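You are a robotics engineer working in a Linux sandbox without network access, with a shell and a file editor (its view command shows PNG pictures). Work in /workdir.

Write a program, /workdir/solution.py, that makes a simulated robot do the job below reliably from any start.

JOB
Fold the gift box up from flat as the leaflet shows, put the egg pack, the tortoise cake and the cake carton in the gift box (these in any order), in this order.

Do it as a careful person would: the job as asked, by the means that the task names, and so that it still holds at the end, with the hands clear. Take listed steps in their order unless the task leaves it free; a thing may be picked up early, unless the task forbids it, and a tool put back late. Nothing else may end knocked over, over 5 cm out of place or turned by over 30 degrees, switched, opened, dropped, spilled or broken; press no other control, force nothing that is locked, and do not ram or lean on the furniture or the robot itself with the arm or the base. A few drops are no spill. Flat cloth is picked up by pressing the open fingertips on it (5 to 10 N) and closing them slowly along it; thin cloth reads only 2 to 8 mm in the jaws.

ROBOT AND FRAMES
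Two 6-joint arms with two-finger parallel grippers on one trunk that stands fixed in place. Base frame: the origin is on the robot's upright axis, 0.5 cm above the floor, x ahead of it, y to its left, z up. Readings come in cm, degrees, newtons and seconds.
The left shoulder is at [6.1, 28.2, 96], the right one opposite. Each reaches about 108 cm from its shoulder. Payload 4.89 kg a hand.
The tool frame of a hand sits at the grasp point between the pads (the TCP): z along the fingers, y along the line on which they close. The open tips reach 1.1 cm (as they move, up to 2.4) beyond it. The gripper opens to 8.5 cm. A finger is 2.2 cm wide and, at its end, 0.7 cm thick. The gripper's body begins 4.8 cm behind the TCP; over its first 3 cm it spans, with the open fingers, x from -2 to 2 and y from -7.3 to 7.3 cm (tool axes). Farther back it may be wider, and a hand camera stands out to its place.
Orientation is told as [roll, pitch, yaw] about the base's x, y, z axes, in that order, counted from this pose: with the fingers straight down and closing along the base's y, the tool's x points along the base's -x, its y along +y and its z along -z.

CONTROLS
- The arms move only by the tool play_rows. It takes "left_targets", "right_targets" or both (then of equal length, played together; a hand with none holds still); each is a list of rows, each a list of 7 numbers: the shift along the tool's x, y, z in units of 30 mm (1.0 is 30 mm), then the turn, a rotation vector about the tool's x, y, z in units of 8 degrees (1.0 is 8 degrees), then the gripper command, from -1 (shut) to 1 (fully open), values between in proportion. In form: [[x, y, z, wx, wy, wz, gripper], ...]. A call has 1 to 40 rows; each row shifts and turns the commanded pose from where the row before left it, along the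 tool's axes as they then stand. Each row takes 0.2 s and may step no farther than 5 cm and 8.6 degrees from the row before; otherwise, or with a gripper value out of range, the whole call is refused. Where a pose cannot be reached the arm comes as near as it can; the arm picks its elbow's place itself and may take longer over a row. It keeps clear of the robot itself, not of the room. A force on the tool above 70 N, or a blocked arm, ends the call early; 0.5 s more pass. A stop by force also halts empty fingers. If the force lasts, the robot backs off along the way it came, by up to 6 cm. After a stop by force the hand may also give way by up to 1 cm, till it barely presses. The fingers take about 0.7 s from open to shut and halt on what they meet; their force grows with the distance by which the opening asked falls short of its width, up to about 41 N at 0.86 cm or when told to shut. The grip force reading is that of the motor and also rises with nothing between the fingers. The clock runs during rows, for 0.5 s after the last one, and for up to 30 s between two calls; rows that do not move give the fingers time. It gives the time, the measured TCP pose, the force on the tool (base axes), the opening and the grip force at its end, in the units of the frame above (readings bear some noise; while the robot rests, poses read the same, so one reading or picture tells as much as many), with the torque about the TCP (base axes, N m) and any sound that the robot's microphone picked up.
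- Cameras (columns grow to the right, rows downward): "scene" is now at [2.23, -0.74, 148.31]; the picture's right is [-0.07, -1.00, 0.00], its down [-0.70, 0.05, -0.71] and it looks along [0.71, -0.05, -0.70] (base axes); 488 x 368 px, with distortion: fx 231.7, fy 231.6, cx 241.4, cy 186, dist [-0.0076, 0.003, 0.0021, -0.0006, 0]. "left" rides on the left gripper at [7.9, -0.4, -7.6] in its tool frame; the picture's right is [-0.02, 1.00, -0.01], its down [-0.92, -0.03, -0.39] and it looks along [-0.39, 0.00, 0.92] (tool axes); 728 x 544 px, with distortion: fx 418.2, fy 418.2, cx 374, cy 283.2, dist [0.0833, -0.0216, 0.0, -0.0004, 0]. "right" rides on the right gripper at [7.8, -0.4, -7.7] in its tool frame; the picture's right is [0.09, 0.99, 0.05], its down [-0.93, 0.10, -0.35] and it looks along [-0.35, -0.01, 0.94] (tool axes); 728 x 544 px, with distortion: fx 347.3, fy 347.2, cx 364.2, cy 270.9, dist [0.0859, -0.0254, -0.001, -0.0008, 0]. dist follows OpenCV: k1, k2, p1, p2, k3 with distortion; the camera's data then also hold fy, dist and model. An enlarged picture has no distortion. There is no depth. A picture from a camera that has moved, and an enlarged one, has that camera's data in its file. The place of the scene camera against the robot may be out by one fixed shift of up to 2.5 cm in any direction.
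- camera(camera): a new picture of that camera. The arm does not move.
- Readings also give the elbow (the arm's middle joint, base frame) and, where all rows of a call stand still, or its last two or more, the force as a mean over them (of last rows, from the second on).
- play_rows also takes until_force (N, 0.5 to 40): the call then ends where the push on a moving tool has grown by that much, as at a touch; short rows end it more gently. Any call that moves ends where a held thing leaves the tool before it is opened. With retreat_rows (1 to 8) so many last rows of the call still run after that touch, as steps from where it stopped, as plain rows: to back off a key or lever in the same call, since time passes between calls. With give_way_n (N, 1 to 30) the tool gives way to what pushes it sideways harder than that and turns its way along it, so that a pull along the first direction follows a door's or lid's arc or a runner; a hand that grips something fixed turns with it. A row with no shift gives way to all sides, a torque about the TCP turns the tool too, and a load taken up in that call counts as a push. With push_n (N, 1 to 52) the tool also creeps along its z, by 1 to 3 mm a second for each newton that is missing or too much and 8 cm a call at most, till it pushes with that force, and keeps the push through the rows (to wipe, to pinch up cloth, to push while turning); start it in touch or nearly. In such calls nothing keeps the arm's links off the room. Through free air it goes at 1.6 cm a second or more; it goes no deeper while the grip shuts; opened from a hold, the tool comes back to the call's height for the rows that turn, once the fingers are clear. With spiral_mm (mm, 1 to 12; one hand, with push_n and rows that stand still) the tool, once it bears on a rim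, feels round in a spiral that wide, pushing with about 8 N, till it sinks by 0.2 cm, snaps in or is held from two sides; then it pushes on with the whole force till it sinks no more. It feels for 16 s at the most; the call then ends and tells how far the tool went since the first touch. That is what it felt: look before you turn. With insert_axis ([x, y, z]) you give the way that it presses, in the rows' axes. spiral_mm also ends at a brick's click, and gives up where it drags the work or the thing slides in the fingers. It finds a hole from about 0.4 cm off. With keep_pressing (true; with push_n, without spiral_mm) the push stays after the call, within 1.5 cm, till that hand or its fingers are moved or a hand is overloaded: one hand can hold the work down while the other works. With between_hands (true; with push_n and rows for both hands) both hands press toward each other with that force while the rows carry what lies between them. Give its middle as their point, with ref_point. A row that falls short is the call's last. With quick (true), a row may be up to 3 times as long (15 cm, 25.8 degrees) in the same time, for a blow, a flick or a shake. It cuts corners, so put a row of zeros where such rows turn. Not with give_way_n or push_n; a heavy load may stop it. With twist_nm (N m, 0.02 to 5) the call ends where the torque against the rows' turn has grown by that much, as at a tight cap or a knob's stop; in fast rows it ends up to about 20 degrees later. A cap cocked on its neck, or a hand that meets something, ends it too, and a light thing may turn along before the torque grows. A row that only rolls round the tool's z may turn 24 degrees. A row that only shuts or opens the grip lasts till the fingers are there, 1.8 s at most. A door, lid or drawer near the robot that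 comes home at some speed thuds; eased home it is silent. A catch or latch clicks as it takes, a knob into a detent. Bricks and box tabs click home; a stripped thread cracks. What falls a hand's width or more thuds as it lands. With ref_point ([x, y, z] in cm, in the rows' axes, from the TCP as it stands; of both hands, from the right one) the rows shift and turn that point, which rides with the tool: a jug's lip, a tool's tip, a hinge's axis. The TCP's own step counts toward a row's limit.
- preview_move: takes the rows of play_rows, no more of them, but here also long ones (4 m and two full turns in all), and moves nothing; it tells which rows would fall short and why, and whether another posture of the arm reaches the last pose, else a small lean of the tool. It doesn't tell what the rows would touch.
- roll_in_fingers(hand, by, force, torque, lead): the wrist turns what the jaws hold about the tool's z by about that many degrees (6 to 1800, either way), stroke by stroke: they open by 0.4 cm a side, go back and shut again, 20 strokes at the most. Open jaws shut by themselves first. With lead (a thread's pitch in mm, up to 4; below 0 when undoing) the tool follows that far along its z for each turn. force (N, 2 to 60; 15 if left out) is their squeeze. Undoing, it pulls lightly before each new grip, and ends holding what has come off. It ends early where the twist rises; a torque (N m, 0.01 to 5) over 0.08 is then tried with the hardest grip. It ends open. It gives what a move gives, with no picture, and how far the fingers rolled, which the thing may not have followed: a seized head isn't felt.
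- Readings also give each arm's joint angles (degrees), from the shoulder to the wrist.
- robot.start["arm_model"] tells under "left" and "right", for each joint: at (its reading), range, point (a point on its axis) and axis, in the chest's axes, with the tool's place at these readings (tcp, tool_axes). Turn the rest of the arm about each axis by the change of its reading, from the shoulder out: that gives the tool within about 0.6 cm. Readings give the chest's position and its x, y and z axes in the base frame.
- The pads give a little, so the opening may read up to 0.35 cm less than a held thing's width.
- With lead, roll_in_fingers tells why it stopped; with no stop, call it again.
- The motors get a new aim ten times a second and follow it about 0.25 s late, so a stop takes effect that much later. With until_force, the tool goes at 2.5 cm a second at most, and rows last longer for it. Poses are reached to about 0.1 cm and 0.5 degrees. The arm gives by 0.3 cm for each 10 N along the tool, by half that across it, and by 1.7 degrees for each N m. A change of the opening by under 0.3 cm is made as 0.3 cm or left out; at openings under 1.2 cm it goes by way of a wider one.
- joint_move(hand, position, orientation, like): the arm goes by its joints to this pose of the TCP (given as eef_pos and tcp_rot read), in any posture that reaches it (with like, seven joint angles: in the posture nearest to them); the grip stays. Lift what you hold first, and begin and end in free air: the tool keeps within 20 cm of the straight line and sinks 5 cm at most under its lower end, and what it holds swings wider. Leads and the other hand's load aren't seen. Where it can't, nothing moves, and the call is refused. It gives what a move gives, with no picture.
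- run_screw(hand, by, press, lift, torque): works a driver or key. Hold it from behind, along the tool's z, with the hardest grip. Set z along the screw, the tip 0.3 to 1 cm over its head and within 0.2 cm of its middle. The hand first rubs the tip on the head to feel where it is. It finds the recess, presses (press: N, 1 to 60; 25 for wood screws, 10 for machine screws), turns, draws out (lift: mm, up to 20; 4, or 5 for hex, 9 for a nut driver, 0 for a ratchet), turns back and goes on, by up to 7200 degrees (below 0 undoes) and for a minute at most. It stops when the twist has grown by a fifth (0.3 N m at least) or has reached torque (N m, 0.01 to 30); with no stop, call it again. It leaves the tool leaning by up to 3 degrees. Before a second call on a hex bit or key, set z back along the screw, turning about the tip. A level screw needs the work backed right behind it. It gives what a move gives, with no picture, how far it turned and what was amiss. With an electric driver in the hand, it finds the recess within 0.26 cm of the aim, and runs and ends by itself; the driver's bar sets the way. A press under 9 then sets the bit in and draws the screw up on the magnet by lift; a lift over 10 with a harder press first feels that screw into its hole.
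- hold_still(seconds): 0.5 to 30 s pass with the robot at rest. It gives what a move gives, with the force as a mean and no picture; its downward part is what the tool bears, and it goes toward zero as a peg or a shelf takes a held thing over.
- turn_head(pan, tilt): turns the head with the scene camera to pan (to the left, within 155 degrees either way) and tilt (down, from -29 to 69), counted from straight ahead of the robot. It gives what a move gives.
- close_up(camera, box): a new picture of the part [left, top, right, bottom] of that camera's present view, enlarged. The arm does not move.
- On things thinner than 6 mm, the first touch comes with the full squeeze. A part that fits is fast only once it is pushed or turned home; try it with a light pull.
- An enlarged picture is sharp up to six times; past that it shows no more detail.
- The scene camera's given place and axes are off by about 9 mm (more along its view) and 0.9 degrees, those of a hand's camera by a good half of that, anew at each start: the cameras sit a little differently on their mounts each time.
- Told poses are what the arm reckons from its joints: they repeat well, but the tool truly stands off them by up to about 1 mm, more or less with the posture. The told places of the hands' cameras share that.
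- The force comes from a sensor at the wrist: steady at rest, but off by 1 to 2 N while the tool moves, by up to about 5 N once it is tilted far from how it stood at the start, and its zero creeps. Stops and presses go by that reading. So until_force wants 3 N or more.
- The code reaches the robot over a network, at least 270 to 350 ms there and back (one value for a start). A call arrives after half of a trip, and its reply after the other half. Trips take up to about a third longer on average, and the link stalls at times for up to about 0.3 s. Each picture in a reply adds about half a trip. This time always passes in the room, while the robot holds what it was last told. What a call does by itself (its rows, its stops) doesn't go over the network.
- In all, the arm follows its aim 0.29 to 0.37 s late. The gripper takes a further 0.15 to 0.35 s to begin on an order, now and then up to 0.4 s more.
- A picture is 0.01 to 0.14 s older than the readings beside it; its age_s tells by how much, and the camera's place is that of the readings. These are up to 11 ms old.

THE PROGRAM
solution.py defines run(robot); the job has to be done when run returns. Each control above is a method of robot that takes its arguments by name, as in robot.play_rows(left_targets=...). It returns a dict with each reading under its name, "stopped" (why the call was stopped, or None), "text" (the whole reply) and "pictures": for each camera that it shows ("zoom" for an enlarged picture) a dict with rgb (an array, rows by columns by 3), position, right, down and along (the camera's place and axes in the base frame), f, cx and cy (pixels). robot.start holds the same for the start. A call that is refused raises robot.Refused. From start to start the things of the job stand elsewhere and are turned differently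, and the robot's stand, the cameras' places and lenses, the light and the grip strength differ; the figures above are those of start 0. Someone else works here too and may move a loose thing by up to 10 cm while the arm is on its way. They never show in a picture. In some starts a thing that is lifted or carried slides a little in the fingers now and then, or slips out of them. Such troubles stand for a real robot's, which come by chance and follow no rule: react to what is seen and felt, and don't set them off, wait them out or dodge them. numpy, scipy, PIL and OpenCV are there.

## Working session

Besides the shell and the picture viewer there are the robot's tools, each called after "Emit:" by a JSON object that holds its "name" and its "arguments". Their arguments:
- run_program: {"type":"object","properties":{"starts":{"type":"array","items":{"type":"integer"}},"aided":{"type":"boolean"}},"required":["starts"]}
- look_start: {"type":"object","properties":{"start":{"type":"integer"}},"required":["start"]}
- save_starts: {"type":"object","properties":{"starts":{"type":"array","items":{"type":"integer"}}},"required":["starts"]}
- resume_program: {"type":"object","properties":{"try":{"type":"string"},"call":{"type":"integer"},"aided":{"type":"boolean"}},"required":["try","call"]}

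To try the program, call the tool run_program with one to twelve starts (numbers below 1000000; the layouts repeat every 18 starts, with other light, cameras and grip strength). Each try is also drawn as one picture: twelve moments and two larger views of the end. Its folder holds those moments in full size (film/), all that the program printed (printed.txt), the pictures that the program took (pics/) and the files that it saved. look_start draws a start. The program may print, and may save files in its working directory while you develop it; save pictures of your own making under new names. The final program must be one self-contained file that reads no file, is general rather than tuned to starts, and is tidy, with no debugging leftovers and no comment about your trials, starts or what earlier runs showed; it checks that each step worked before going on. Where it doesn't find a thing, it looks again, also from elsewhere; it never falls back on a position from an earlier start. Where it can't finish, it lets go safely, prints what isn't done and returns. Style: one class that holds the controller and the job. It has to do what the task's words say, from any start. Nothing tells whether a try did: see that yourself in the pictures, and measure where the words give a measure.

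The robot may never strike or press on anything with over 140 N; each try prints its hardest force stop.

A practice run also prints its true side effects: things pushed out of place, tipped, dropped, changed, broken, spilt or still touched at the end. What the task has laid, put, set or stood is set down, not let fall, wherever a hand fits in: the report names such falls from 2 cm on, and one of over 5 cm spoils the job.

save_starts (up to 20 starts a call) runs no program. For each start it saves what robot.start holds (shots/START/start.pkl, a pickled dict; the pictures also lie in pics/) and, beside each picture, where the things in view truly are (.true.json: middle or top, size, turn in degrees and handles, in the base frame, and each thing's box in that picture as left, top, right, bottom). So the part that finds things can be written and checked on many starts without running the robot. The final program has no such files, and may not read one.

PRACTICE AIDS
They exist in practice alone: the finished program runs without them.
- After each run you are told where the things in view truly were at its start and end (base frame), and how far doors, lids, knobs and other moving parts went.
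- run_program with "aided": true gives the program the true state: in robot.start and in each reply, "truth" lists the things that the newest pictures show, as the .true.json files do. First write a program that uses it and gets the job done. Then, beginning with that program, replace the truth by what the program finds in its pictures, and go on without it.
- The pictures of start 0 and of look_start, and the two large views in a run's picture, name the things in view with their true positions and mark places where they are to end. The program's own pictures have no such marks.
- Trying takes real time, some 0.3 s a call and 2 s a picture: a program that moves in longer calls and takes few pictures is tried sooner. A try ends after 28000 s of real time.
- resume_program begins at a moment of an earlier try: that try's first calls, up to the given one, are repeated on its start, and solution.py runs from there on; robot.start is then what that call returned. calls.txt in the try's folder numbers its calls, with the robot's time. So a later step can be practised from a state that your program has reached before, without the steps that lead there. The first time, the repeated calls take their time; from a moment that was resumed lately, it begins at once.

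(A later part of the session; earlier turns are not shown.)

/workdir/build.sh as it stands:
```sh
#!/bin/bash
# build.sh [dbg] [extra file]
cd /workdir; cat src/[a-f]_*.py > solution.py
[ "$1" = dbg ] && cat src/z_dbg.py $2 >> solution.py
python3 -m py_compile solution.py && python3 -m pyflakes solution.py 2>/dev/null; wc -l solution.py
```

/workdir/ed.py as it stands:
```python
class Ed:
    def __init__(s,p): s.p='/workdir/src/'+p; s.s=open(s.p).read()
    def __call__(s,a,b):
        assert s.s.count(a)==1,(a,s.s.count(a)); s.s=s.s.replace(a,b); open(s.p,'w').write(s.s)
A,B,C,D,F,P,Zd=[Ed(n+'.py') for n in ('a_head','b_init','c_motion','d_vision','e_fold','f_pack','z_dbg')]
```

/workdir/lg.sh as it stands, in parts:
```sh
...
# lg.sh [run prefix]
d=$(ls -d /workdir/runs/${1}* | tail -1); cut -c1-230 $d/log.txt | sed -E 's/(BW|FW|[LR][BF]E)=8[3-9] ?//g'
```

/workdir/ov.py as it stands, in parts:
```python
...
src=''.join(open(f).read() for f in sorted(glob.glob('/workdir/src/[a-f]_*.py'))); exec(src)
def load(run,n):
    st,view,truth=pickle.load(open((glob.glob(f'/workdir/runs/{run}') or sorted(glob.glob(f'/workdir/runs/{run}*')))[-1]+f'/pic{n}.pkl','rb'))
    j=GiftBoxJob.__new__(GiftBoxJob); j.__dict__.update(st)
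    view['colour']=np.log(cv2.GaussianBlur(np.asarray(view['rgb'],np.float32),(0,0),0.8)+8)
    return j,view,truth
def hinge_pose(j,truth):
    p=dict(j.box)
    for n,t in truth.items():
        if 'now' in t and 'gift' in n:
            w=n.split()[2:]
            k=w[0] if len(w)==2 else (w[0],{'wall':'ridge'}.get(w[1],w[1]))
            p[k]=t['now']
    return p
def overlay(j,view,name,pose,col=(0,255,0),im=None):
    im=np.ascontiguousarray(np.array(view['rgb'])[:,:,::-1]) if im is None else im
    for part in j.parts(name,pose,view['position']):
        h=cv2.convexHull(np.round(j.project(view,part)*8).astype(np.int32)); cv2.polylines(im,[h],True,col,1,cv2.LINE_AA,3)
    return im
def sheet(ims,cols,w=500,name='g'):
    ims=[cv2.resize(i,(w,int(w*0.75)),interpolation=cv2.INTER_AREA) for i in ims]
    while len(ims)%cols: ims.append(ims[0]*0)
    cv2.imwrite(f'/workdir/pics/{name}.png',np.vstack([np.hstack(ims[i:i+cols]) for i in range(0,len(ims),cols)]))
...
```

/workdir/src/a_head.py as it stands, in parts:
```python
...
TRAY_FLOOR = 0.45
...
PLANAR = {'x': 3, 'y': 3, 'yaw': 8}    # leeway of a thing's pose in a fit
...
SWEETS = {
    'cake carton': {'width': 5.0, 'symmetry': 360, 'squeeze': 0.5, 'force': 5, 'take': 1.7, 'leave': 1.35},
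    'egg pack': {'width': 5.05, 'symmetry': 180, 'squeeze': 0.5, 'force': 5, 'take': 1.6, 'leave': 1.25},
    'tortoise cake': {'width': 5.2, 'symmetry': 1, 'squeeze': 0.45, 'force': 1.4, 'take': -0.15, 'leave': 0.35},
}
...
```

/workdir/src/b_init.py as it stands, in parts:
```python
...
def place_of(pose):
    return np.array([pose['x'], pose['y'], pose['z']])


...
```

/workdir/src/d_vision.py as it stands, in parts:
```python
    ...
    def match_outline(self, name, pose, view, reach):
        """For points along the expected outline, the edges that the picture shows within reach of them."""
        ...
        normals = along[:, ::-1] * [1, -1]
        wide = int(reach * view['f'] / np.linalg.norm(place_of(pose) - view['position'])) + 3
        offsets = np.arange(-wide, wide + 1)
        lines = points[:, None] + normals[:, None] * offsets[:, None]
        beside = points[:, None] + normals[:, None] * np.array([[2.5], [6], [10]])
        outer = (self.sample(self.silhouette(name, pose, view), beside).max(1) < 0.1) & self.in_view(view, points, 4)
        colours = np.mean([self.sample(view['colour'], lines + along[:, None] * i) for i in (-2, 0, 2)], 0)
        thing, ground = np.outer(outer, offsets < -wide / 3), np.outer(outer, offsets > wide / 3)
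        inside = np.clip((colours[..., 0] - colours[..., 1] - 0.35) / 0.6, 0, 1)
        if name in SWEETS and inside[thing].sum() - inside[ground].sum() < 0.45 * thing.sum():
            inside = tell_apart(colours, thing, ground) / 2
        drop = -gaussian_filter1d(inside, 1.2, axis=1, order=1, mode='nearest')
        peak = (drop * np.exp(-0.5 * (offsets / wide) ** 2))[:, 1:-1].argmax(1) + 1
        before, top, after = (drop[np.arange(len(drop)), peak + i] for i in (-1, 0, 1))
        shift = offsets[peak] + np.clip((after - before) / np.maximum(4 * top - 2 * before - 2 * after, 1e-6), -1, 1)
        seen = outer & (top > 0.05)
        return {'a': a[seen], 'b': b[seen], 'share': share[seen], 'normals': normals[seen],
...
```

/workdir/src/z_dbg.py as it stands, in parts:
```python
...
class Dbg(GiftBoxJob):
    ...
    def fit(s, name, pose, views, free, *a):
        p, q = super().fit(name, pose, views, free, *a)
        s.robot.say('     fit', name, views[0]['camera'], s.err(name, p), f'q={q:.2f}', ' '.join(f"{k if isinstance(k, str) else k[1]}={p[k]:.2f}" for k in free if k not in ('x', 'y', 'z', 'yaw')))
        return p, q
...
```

View /workdir/runs/043_start14/film.png

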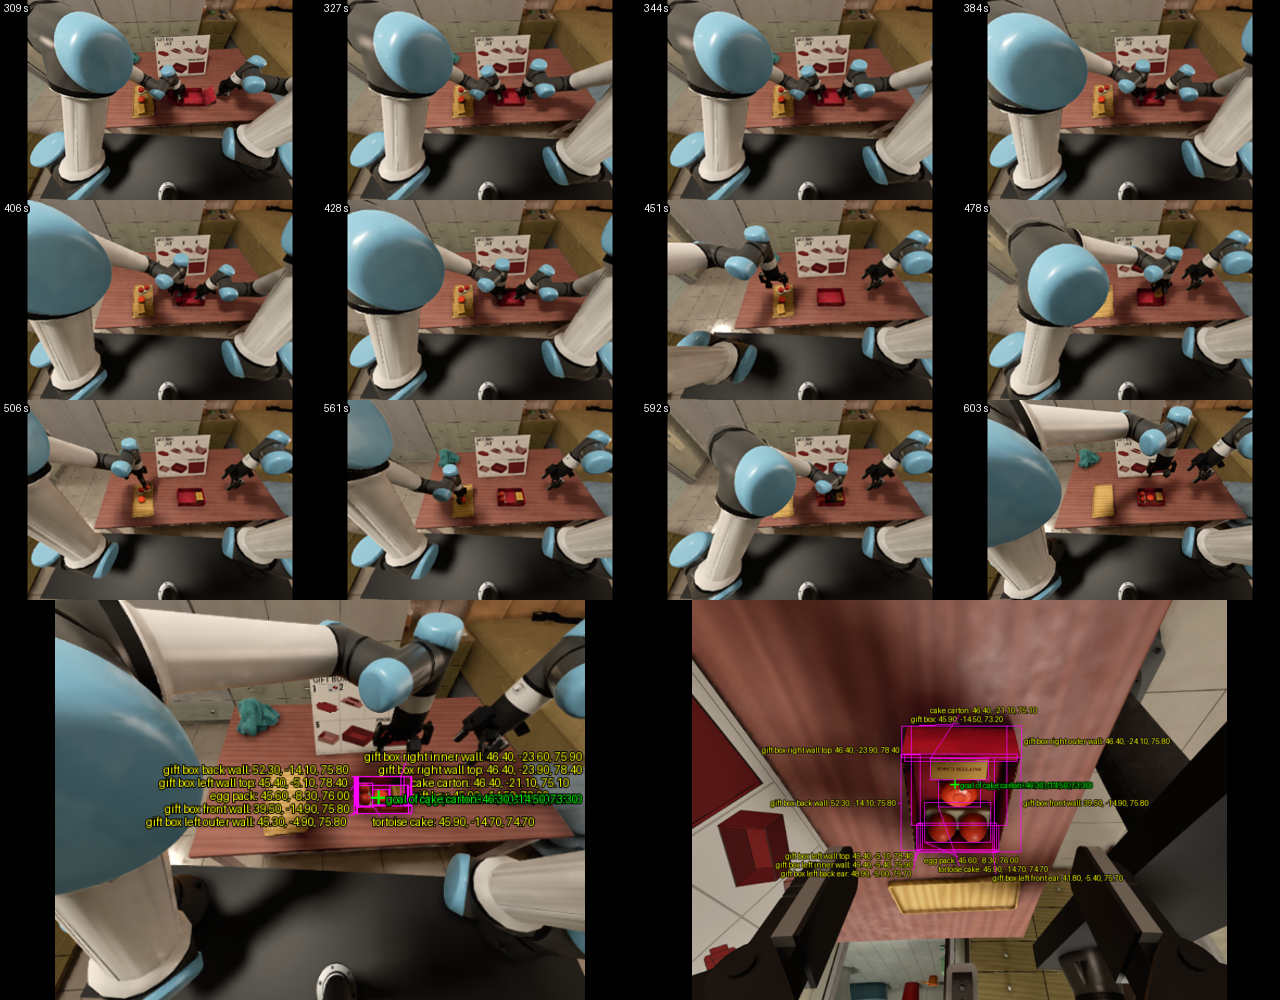

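```bash
cd /workdir && cat ov.py; cat v1.py; ls runs/043_start14 | head -50
```

```text
import sys,pickle,cv2,numpy as np,glob
src=''.join(open(f).read() for f in sorted(glob.glob('/workdir/src/[a-f]_*.py'))); exec(src)
def load(run,n):
    st,view,truth=pickle.load(open((glob.glob(f'/workdir/runs/{run}') or sorted(glob.glob(f'/workdir/runs/{run}*')))[-1]+f'/pic{n}.pkl','rb'))
    j=GiftBoxJob.__new__(GiftBoxJob); j.__dict__.update(st)
    view['colour']=np.log(cv2.GaussianBlur(np.asarray(view['rgb'],np.float32),(0,0),0.8)+8)
    return j,view,truth
def hinge_pose(j,truth):
    p=dict(j.box)
    for n,t in truth.items():
        if 'now' in t and 'gift' in n:
            w=n.split()[2:]
            k=w[0] if len(w)==2 else (w[0],{'wall':'ridge'}.get(w[1],w[1]))
            p[k]=t['now']
    return p
def overlay(j,view,name,pose,col=(0,255,0),im=None):
    im=np.ascontiguousarray(np.array(view['rgb'])[:,:,::-1]) if im is None else im
    for part in j.parts(name,pose,view['position']):
        h=cv2.convexHull(np.round(j.project(view,part)*8).astype(np.int32)); cv2.polylines(im,[h],True,col,1,cv2.LINE_AA,3)
    return im
def sheet(ims,cols,w=500,name='g'):
    ims=[cv2.resize(i,(w,int(w*0.75)),interpolation=cv2.INTER_AREA) for i in ims]
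    while len(ims)%cols: ims.append(ims[0]*0)
    cv2.imwrite(f'/workdir/pics/{name}.png',np.vstack([np.hstack(ims[i:i+cols]) for i in range(0,len(ims),cols)]))
if __name__=='__main__':
    ims=[]
    for n in sys.argv[2:]:
        j,v,t=load(sys.argv[1],n); ims.append(overlay(j,v,'gift box',hinge_pose(j,t) if t else j.box))
    sheet(ims,min(3,len(ims)))
from ov import *
def truepose(j,t,name,scale=1.0):
    t=t[name]; return dict(x=t['centre'][0],y=t['centre'][1],z=t['foot_top_z'][0],yaw=t['yaw'],scale=scale)
if __name__=='__main__':
    ims=[]
    for a in sys.argv[1:]:
        run,n,name=a.split(':'); name={'c':'cake carton','e':'egg pack','t':'tortoise cake'}[name]
        j,v,t=load(run,n); im=overlay(j,v,name,truepose(j,t,name)); ims.append(im); print(t[name].get('size'))
    sheet(ims,3,w=520)
at139.pkl
at140.pkl
at143.pkl
at157.pkl
at165.pkl
at177.pkl
at182.pkl
at197.pkl
at200.pkl
at202.pkl
at207.pkl
at214.pkl
at219.pkl
at221.pkl
at224.pkl
at229.pkl
at236.pkl
at241.pkl
at243.pkl
at245.pkl
at257.pkl
at265.pkl
calls.txt
film
film.png
log.txt
pic165.pkl
pic177.pkl
pic200.pkl
pic202.pkl
pic210.pkl
pic221.pkl
pic224.pkl
pic232.pkl
pic243.pkl
pic245.pkl
pic261.pkl
pic267.pkl
pic269.pkl
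pics
printed.txt
solution.py
```

```bash
cd /workdir && cat > m1.py <<'E'
from ov import *
def show(j,v,name,pose,reach=0.25):
    im=overlay(j,v,name,pose,(0,160,0))
    m=j.match_outline(name,pose,v,reach)
    for e in m['edges']: cv2.circle(im,tuple(int(x) for x in e),2,(255,255,0),-1)
    print(len(m['edges']),m['expected'])
    return im
if __name__=='__main__':
    ims=[]
    for a in sys.argv[1:]:
        run,n=a.split(':'); j,v,t=load(run,n)
        p,q=j.fit('gift box',j.box,[v],PLANAR,(1.2,.5,.25)); print(q)
        ims.append(show(j,v,'gift box',p))
    sheet(ims,2,w=728)
E
python3 m1.py 043:210 043:232
```

```text
0.5401459854014599
103 137
0.5333333333333333
102 136
```

View /workdir/pics/g.png

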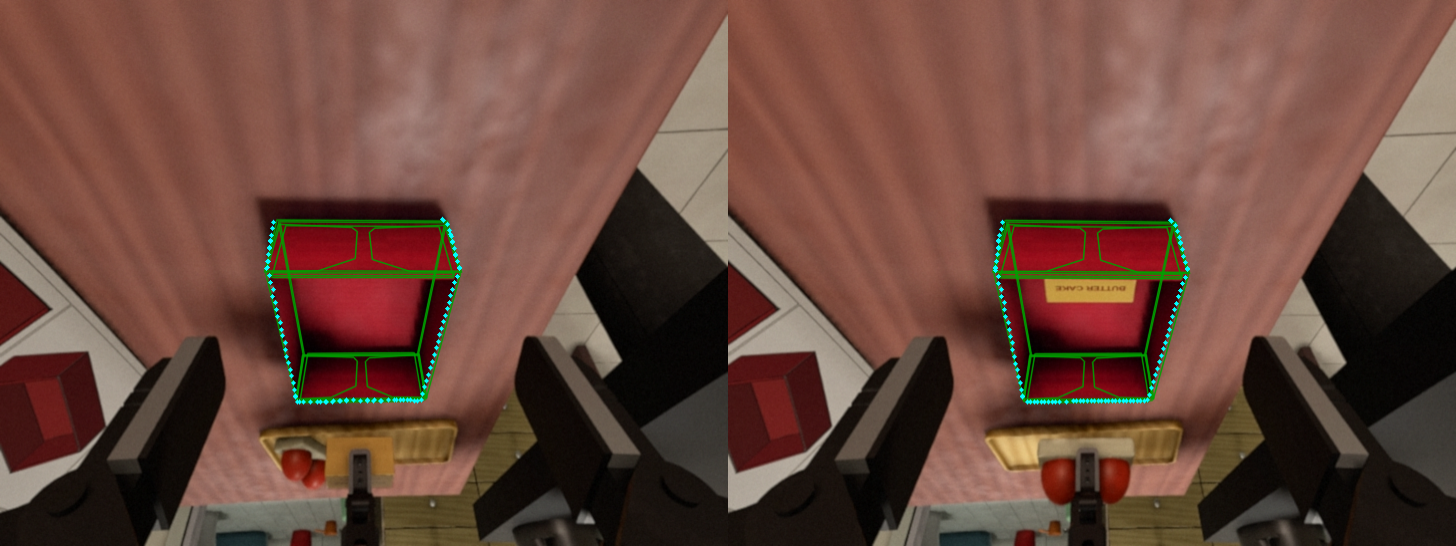

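```bash
cd /workdir && nproc && cat > t5.py <<'E'
import sys,re,glob,numpy as np
import ov
from ov import *
from multiprocessing import Pool
cases=[]
for d in sorted(glob.glob('runs/034_*'))+glob.glob('runs/04[3-9]*')+glob.glob('runs/05*'):
    seen=set()
    for l in open(d+'/log.txt'):
        m=re.match(r' *(\d+) +\d+ +fit gift box (left|right)',l)
        if m and m[1] not in seen and int(m[1])>22: seen.add(m[1]); cases.append((d[5:],m[1]))
OLD="inside = np.clip((colours[..., 0] - colours[..., 1] - 0.35) / 0.6, 0, 1)"
VAR=[OLD,
"inside = np.clip((colours[..., 0] - colours[..., 1] - 0.35) / 0.6, 0, 1.5)",
"inside = np.clip((colours[..., 0] - colours[..., 1] - 0.35) / 0.6, 0, 3)",
"inside = np.sqrt(np.maximum(colours[..., 0] - colours[..., 1] - 0.2, 0.1)) * 2",
]
def one(a):
    var,(run,n)=a
    g={}; exec(ov.src.replace(OLD,var),g)
    j,v,t=load(run,n); j.__class__=g['GiftBoxJob']
    if 'gift box' not in t: return (np.nan,)*3
    p0=hinge_pose(j,t) if 'gift box' in j.to_do else j.box
    p,q=j.fit('gift box',p0,[v],PLANAR,(1.2,.5,.25)); tb=t['gift box']
    return q,np.linalg.norm(place_of(p)[:2]-tb['centre'][:2]),'gift box' not in j.to_do
if __name__=='__main__':
    with Pool(6) as P:
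        for var in VAR:
            r=np.array(P.map(one,[(var,c) for c in cases]),float)
            for fin in (0,1):
                s=r[r[:,2]==fin]; print(fin,len(s),'q',np.percentile(s[:,0],[0,5,25,50]).round(2),'err',np.percentile(s[:,1],[50,90,100]).round(2))
            print()
E
OMP_NUM_THREADS=1 python3 t5.py
```

```text
2
0 97 q [0.69 0.81 0.85 0.9 ] err [0.06 0.12 0.26]
1 26 q [0.53 0.54 0.57 0.68] err [0.17 0.28 0.31]

0 97 q [0.74 0.8  0.86 0.9 ] err [0.06 0.12 0.28]
1 26 q [0.6  0.61 0.66 0.7 ] err [0.14 0.24 0.29]

0 97 q [0.66 0.75 0.83 0.88] err [0.06 0.12 0.28]
1 26 q [0.59 0.59 0.63 0.67] err [0.13 0.19 0.2 ]

0 97 q [0.73 0.81 0.86 0.9 ] err [0.06 0.11 0.26]
1 26 q [0.55 0.6  0.68 0.71] err [0.12 0.21 0.21]
```

```bash
cd /workdir && sed -i "s/else j.box$/else {**j.box,'front':90,'back':90}/; s/Pool(6)/Pool(2)/" t5.py && OMP_NUM_THREADS=1 python3 t5.py
cat > t6.py <<'E'
import sys,re,glob,numpy as np
import ov
from ov import *
from t5 import OLD,VAR
from multiprocessing import Pool
cases=[]
for d in sorted(glob.glob('runs/034_*'))+glob.glob('runs/04[3-9]*')+glob.glob('runs/05*'):
    for l in open(d+'/log.txt'):
        m=re.match(r' *(\d+) +\d+ +fit (egg pack|tortoise cake) (left|right) err=\((.*?),(.*?),',l)
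        if m and abs(float(m[4]))+abs(float(m[5]))<1.5: cases.append((d[5:],m[1],m[2]))
def one(a):
    var,(run,n,name)=a
    g={}; exec(ov.src.replace(OLD,var),g)
    j,v,t=load(run,n); j.__class__=g['GiftBoxJob']; tb=t[name]
    p0=dict(x=tb['centre'][0]+.1,y=tb['centre'][1]-.1,z=j.box['z']+TRAY_FLOOR,yaw=tb['yaw']+2,scale=1)
    p,q=j.fit(name,p0,[v],{**PLANAR,'scale':.1},(.45,.25))
    return q,np.linalg.norm(place_of(p)[:2]-tb['centre'][:2]),name=='egg pack',p['scale']*SWEETS[name]['width']-min(tb['size'][:2])
if __name__=='__main__':
    with Pool(2) as P:
        for var in VAR[:2]:
            r=np.array(P.map(one,[(var,c) for c in cases]),float)
            for fin in (0,1):
                s=r[r[:,2]==fin]; print(fin,len(s),'q',np.percentile(s[:,0],[0,5,25,50]).round(2),'err',np.percentile(s[:,1],[50,90,100]).round(2),'w',np.percentile(s[:,3],[0,10,50,90,100]).round(2))
            print()
E
OMP_NUM_THREADS=1 python3 t6.py
```

```text
0 97 q [0.69 0.81 0.85 0.9 ] err [0.06 0.12 0.26]
1 26 q [0.72 0.72 0.83 0.87] err [0.16 0.29 0.32]

0 97 q [0.74 0.8  0.86 0.9 ] err [0.06 0.12 0.28]
1 26 q [0.84 0.86 0.94 0.97] err [0.11 0.25 0.3 ]

0 97 q [0.66 0.75 0.83 0.88] err [0.06 0.12 0.28]
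1 26 q [0.8  0.84 0.89 0.93] err [0.09 0.19 0.22]

0 97 q [0.73 0.81 0.86 0.9 ] err [0.06 0.11 0.26]
1 26 q [0.79 0.84 0.92 0.96] err [0.12 0.21 0.22]

0 62 q [0.62 0.64 0.78 1.  ] err [0.11 0.18 0.27] w [-0.54 -0.47 -0.37 -0.21 -0.12]
1 32 q [0.39 0.79 0.89 0.95] err [0.17 0.26 0.39] w [-0.36  0.01  0.13  0.23  0.25]

0 62 q [0.58 0.62 0.68 0.85] err [0.09 0.17 0.24] w [-0.6  -0.55 -0.45 -0.33 -0.2 ]
1 32 q [0.4  0.85 0.91 0.97] err [0.18 0.29 0.41] w [-0.3  -0.04  0.07  0.16  0.2 ]
```

```bash
cd /workdir && for d in runs/034_* runs/043*; do echo $d; python3 - <<E
import pickle,glob,re
f=sorted(glob.glob('$d/pic*.pkl'))[-1]
t=pickle.load(open(f,'rb'))[2]
print({n[:3]:t[n]['size'] for n in ('tortoise cake','egg pack','cake carton') if n in t})
E
grep -E "fit tortoise|grip|pick" $d/log.txt | awk '/fit tortoise/{f=$0} /grip/{g=g "\n" $0} /pick/{ if ($0 ~ /left tortoise|right tortoise/) print f g; g=""}' | grep -v "ask [56].* 0.[0-3] tips" | cut -c1-120; done
```

```text
runs/034_start0
{'tor': [5.8, 5.8, 2.6], 'egg': [9.9, 5.1, 5.7], 'cak': [7.0, 4.6, 3.7]}
256  632      fit tortoise cake left err=(0.09,-0.04,0.10) yaw+19.4 q=0.85 scale=1.03
260  641      grip (6.71, 0.3) ask 5.76 5.76 1.3 tips (-28.58,16.62,0.39)
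261  643      grip (5.76, 1.3) ask 4.76 4.99 6.9 tips (-28.58,16.63,0.51)
runs/034_start1
{'tor': [5.6, 5.6, 2.6], 'egg': [10.1, 5.2, 5.2], 'cak': [8.0, 5.4, 3.8]}
246  609      fit tortoise cake left err=(0.21,-0.10,0.02) yaw-70.9 q=0.85 scale=1.02
257  632      fit tortoise cake left err=(0.23,-0.07,0.02) yaw-71.8 q=0.90 scale=1.02
261  643      grip (6.64, 0.2) ask 5.69 5.72 0.6 tips (-28.30,7.13,0.39)
262  644      grip (5.72, 0.6) ask 4.69 4.88 4.3 tips (-28.29,7.16,0.48)
runs/034_start14
{'tor': [6.0, 6.0, 2.8], 'egg': [10.1, 5.1, 5.4], 'cak': [6.9, 4.6, 3.5]}
runs/034_start2
{'tor': [5.7, 5.7, 2.4], 'egg': [10.3, 5.2, 5.5], 'cak': [8.0, 5.3, 3.9]}
253  635      fit tortoise cake left err=(0.00,0.04,0.03) yaw-6.1 q=0.80 scale=1.02
259  648      grip (5.71, 0.1) ask 4.71 4.79 2.3 tips (-33.26,12.73,0.79)
349  858      fit tortoise cake left err=(0.15,-0.02,0.23) yaw-1.4 q=1.00 scale=1.01
355  872      grip (5.71, 0.1) ask 4.63 4.73 2.8 tips (-0.21,0.31,1.00)
415 1007      fit tortoise cake left err=(-0.08,0.10,0.23) yaw-6.7 q=0.70 scale=1.01
421 1021      grip (5.68, 0.1) ask 4.63 4.76 2.9 tips (-0.28,0.19,1.07)
runs/034_start3
{'tor': [5.9, 5.9, 2.5], 'egg': [9.8, 5.0, 5.9], 'cak': [7.2, 4.8, 3.7]}
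224  541      fit tortoise cake left err=(0.16,0.02,-0.01) yaw+11.8 q=0.78 scale=1.06
230  554      grip (5.91, 0.0) ask 4.90 4.83 2.4 tips (-34.96,3.38,0.74)
runs/034_start4
{'tor': [5.2, 5.2, 2.6], 'egg': [9.3, 4.7, 5.5], 'cak': [7.3, 4.9, 3.7]}
runs/034_start7
{'tor': [5.4, 5.4, 2.8], 'egg': [9.7, 4.9, 5.2], 'cak': [7.9, 5.2, 3.6]}
209  506      fit tortoise cake left err=(0.19,0.01,0.02) yaw-58.0 q=0.81 scale=1.00
216  521      grip (5.64, 0.0) ask 4.61 4.68 0.7 tips (-38.03,3.07,0.69)
218  524      grip (5.64, 0.0) ask 4.46 4.55 1.9 tips (-38.00,3.09,0.73)
runs/034_start9
{'tor': [5.2, 5.2, 2.5], 'egg': [9.4, 4.8, 5.5], 'cak': [7.3, 4.9, 3.5]}
218  541      fit tortoise cake left err=(0.02,-0.01,0.08) yaw+31.8 q=0.88 scale=0.96
222  550      grip (6.31, 0.6) ask 5.38 5.35 0.8 tips (-34.93,-1.07,0.37)
223  552      grip (5.35, 0.8) ask 4.38 4.6 7.3 tips (-34.96,-1.12,0.48)
230  563      fit tortoise cake left err=(0.11,-0.01,0.08) yaw+53.4 q=1.00 scale=0.98
234  572      grip (6.4, 0.4) ask 5.47 5.44 1.6 tips (-30.75,-0.47,0.38)
235  574      grip (5.44, 1.6) ask 4.47 4.68 6.7 tips (-30.76,-0.51,0.48)
runs/043_start14
{'tor': [6.0, 6.0, 2.8], 'egg': [10.1, 5.1, 5.4], 'cak': [6.9, 4.6, 3.5]}
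245  553      fit tortoise cake left err=(0.16,0.01,0.10) yaw+35.2 q=0.86 scale=1.08
251  565      grip (6.05, 0.1) ask 5.17 5.16 1.2 tips (-36.67,-0.39,0.56)
255  573      grip (5.99, 0.1) ask 4.87 5.0 0.2 tips (-36.66,-0.41,0.63)
257  576      grip (6.05, 0.1) ask 4.72 4.75 4.8 tips (-36.66,-0.39,0.60)
```

```bash
cd /workdir && python3 - <<'E'
from ed import *
D("inside = np.clip((colours[..., 0] - colours[..., 1] - 0.35) / 0.6, 0, 1)","inside = np.clip((colours[..., 0] - colours[..., 1] - 0.35) / 0.6, 0, 1 if name in SWEETS else 1.5)")
F("""        self.to_do.remove('gift box')
""","""        self.box.update(front=90, back=90)
        self.to_do.remove('gift box')
""")
F("""        sprung = [{(hand, 'outer'): outer, (hand, 'ridge'): ridge, (hand, 'inner'): inner}
                  for ridge, inner in ((55, 38), (0, 10)) for outer in range(66, 9, -3)]
""","""        sprung = [{(hand, 'outer'): outer, (hand, 'ridge'): top, (hand, 'inner'): inner}
                  for top, inner in ((55, 38), (0, 10)) for outer in range(66, 9, -3)]
""")
P("for more in (0, 0.15, 0.3, 0.45):","for more in np.arange(0, 0.85, 0.1):")
A("'squeeze': 0.45, 'force': 1.4,","'squeeze': 0.45, 'force': 1.9,")
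E
./build.sh dbg
```

```text
1064 solution.py
```

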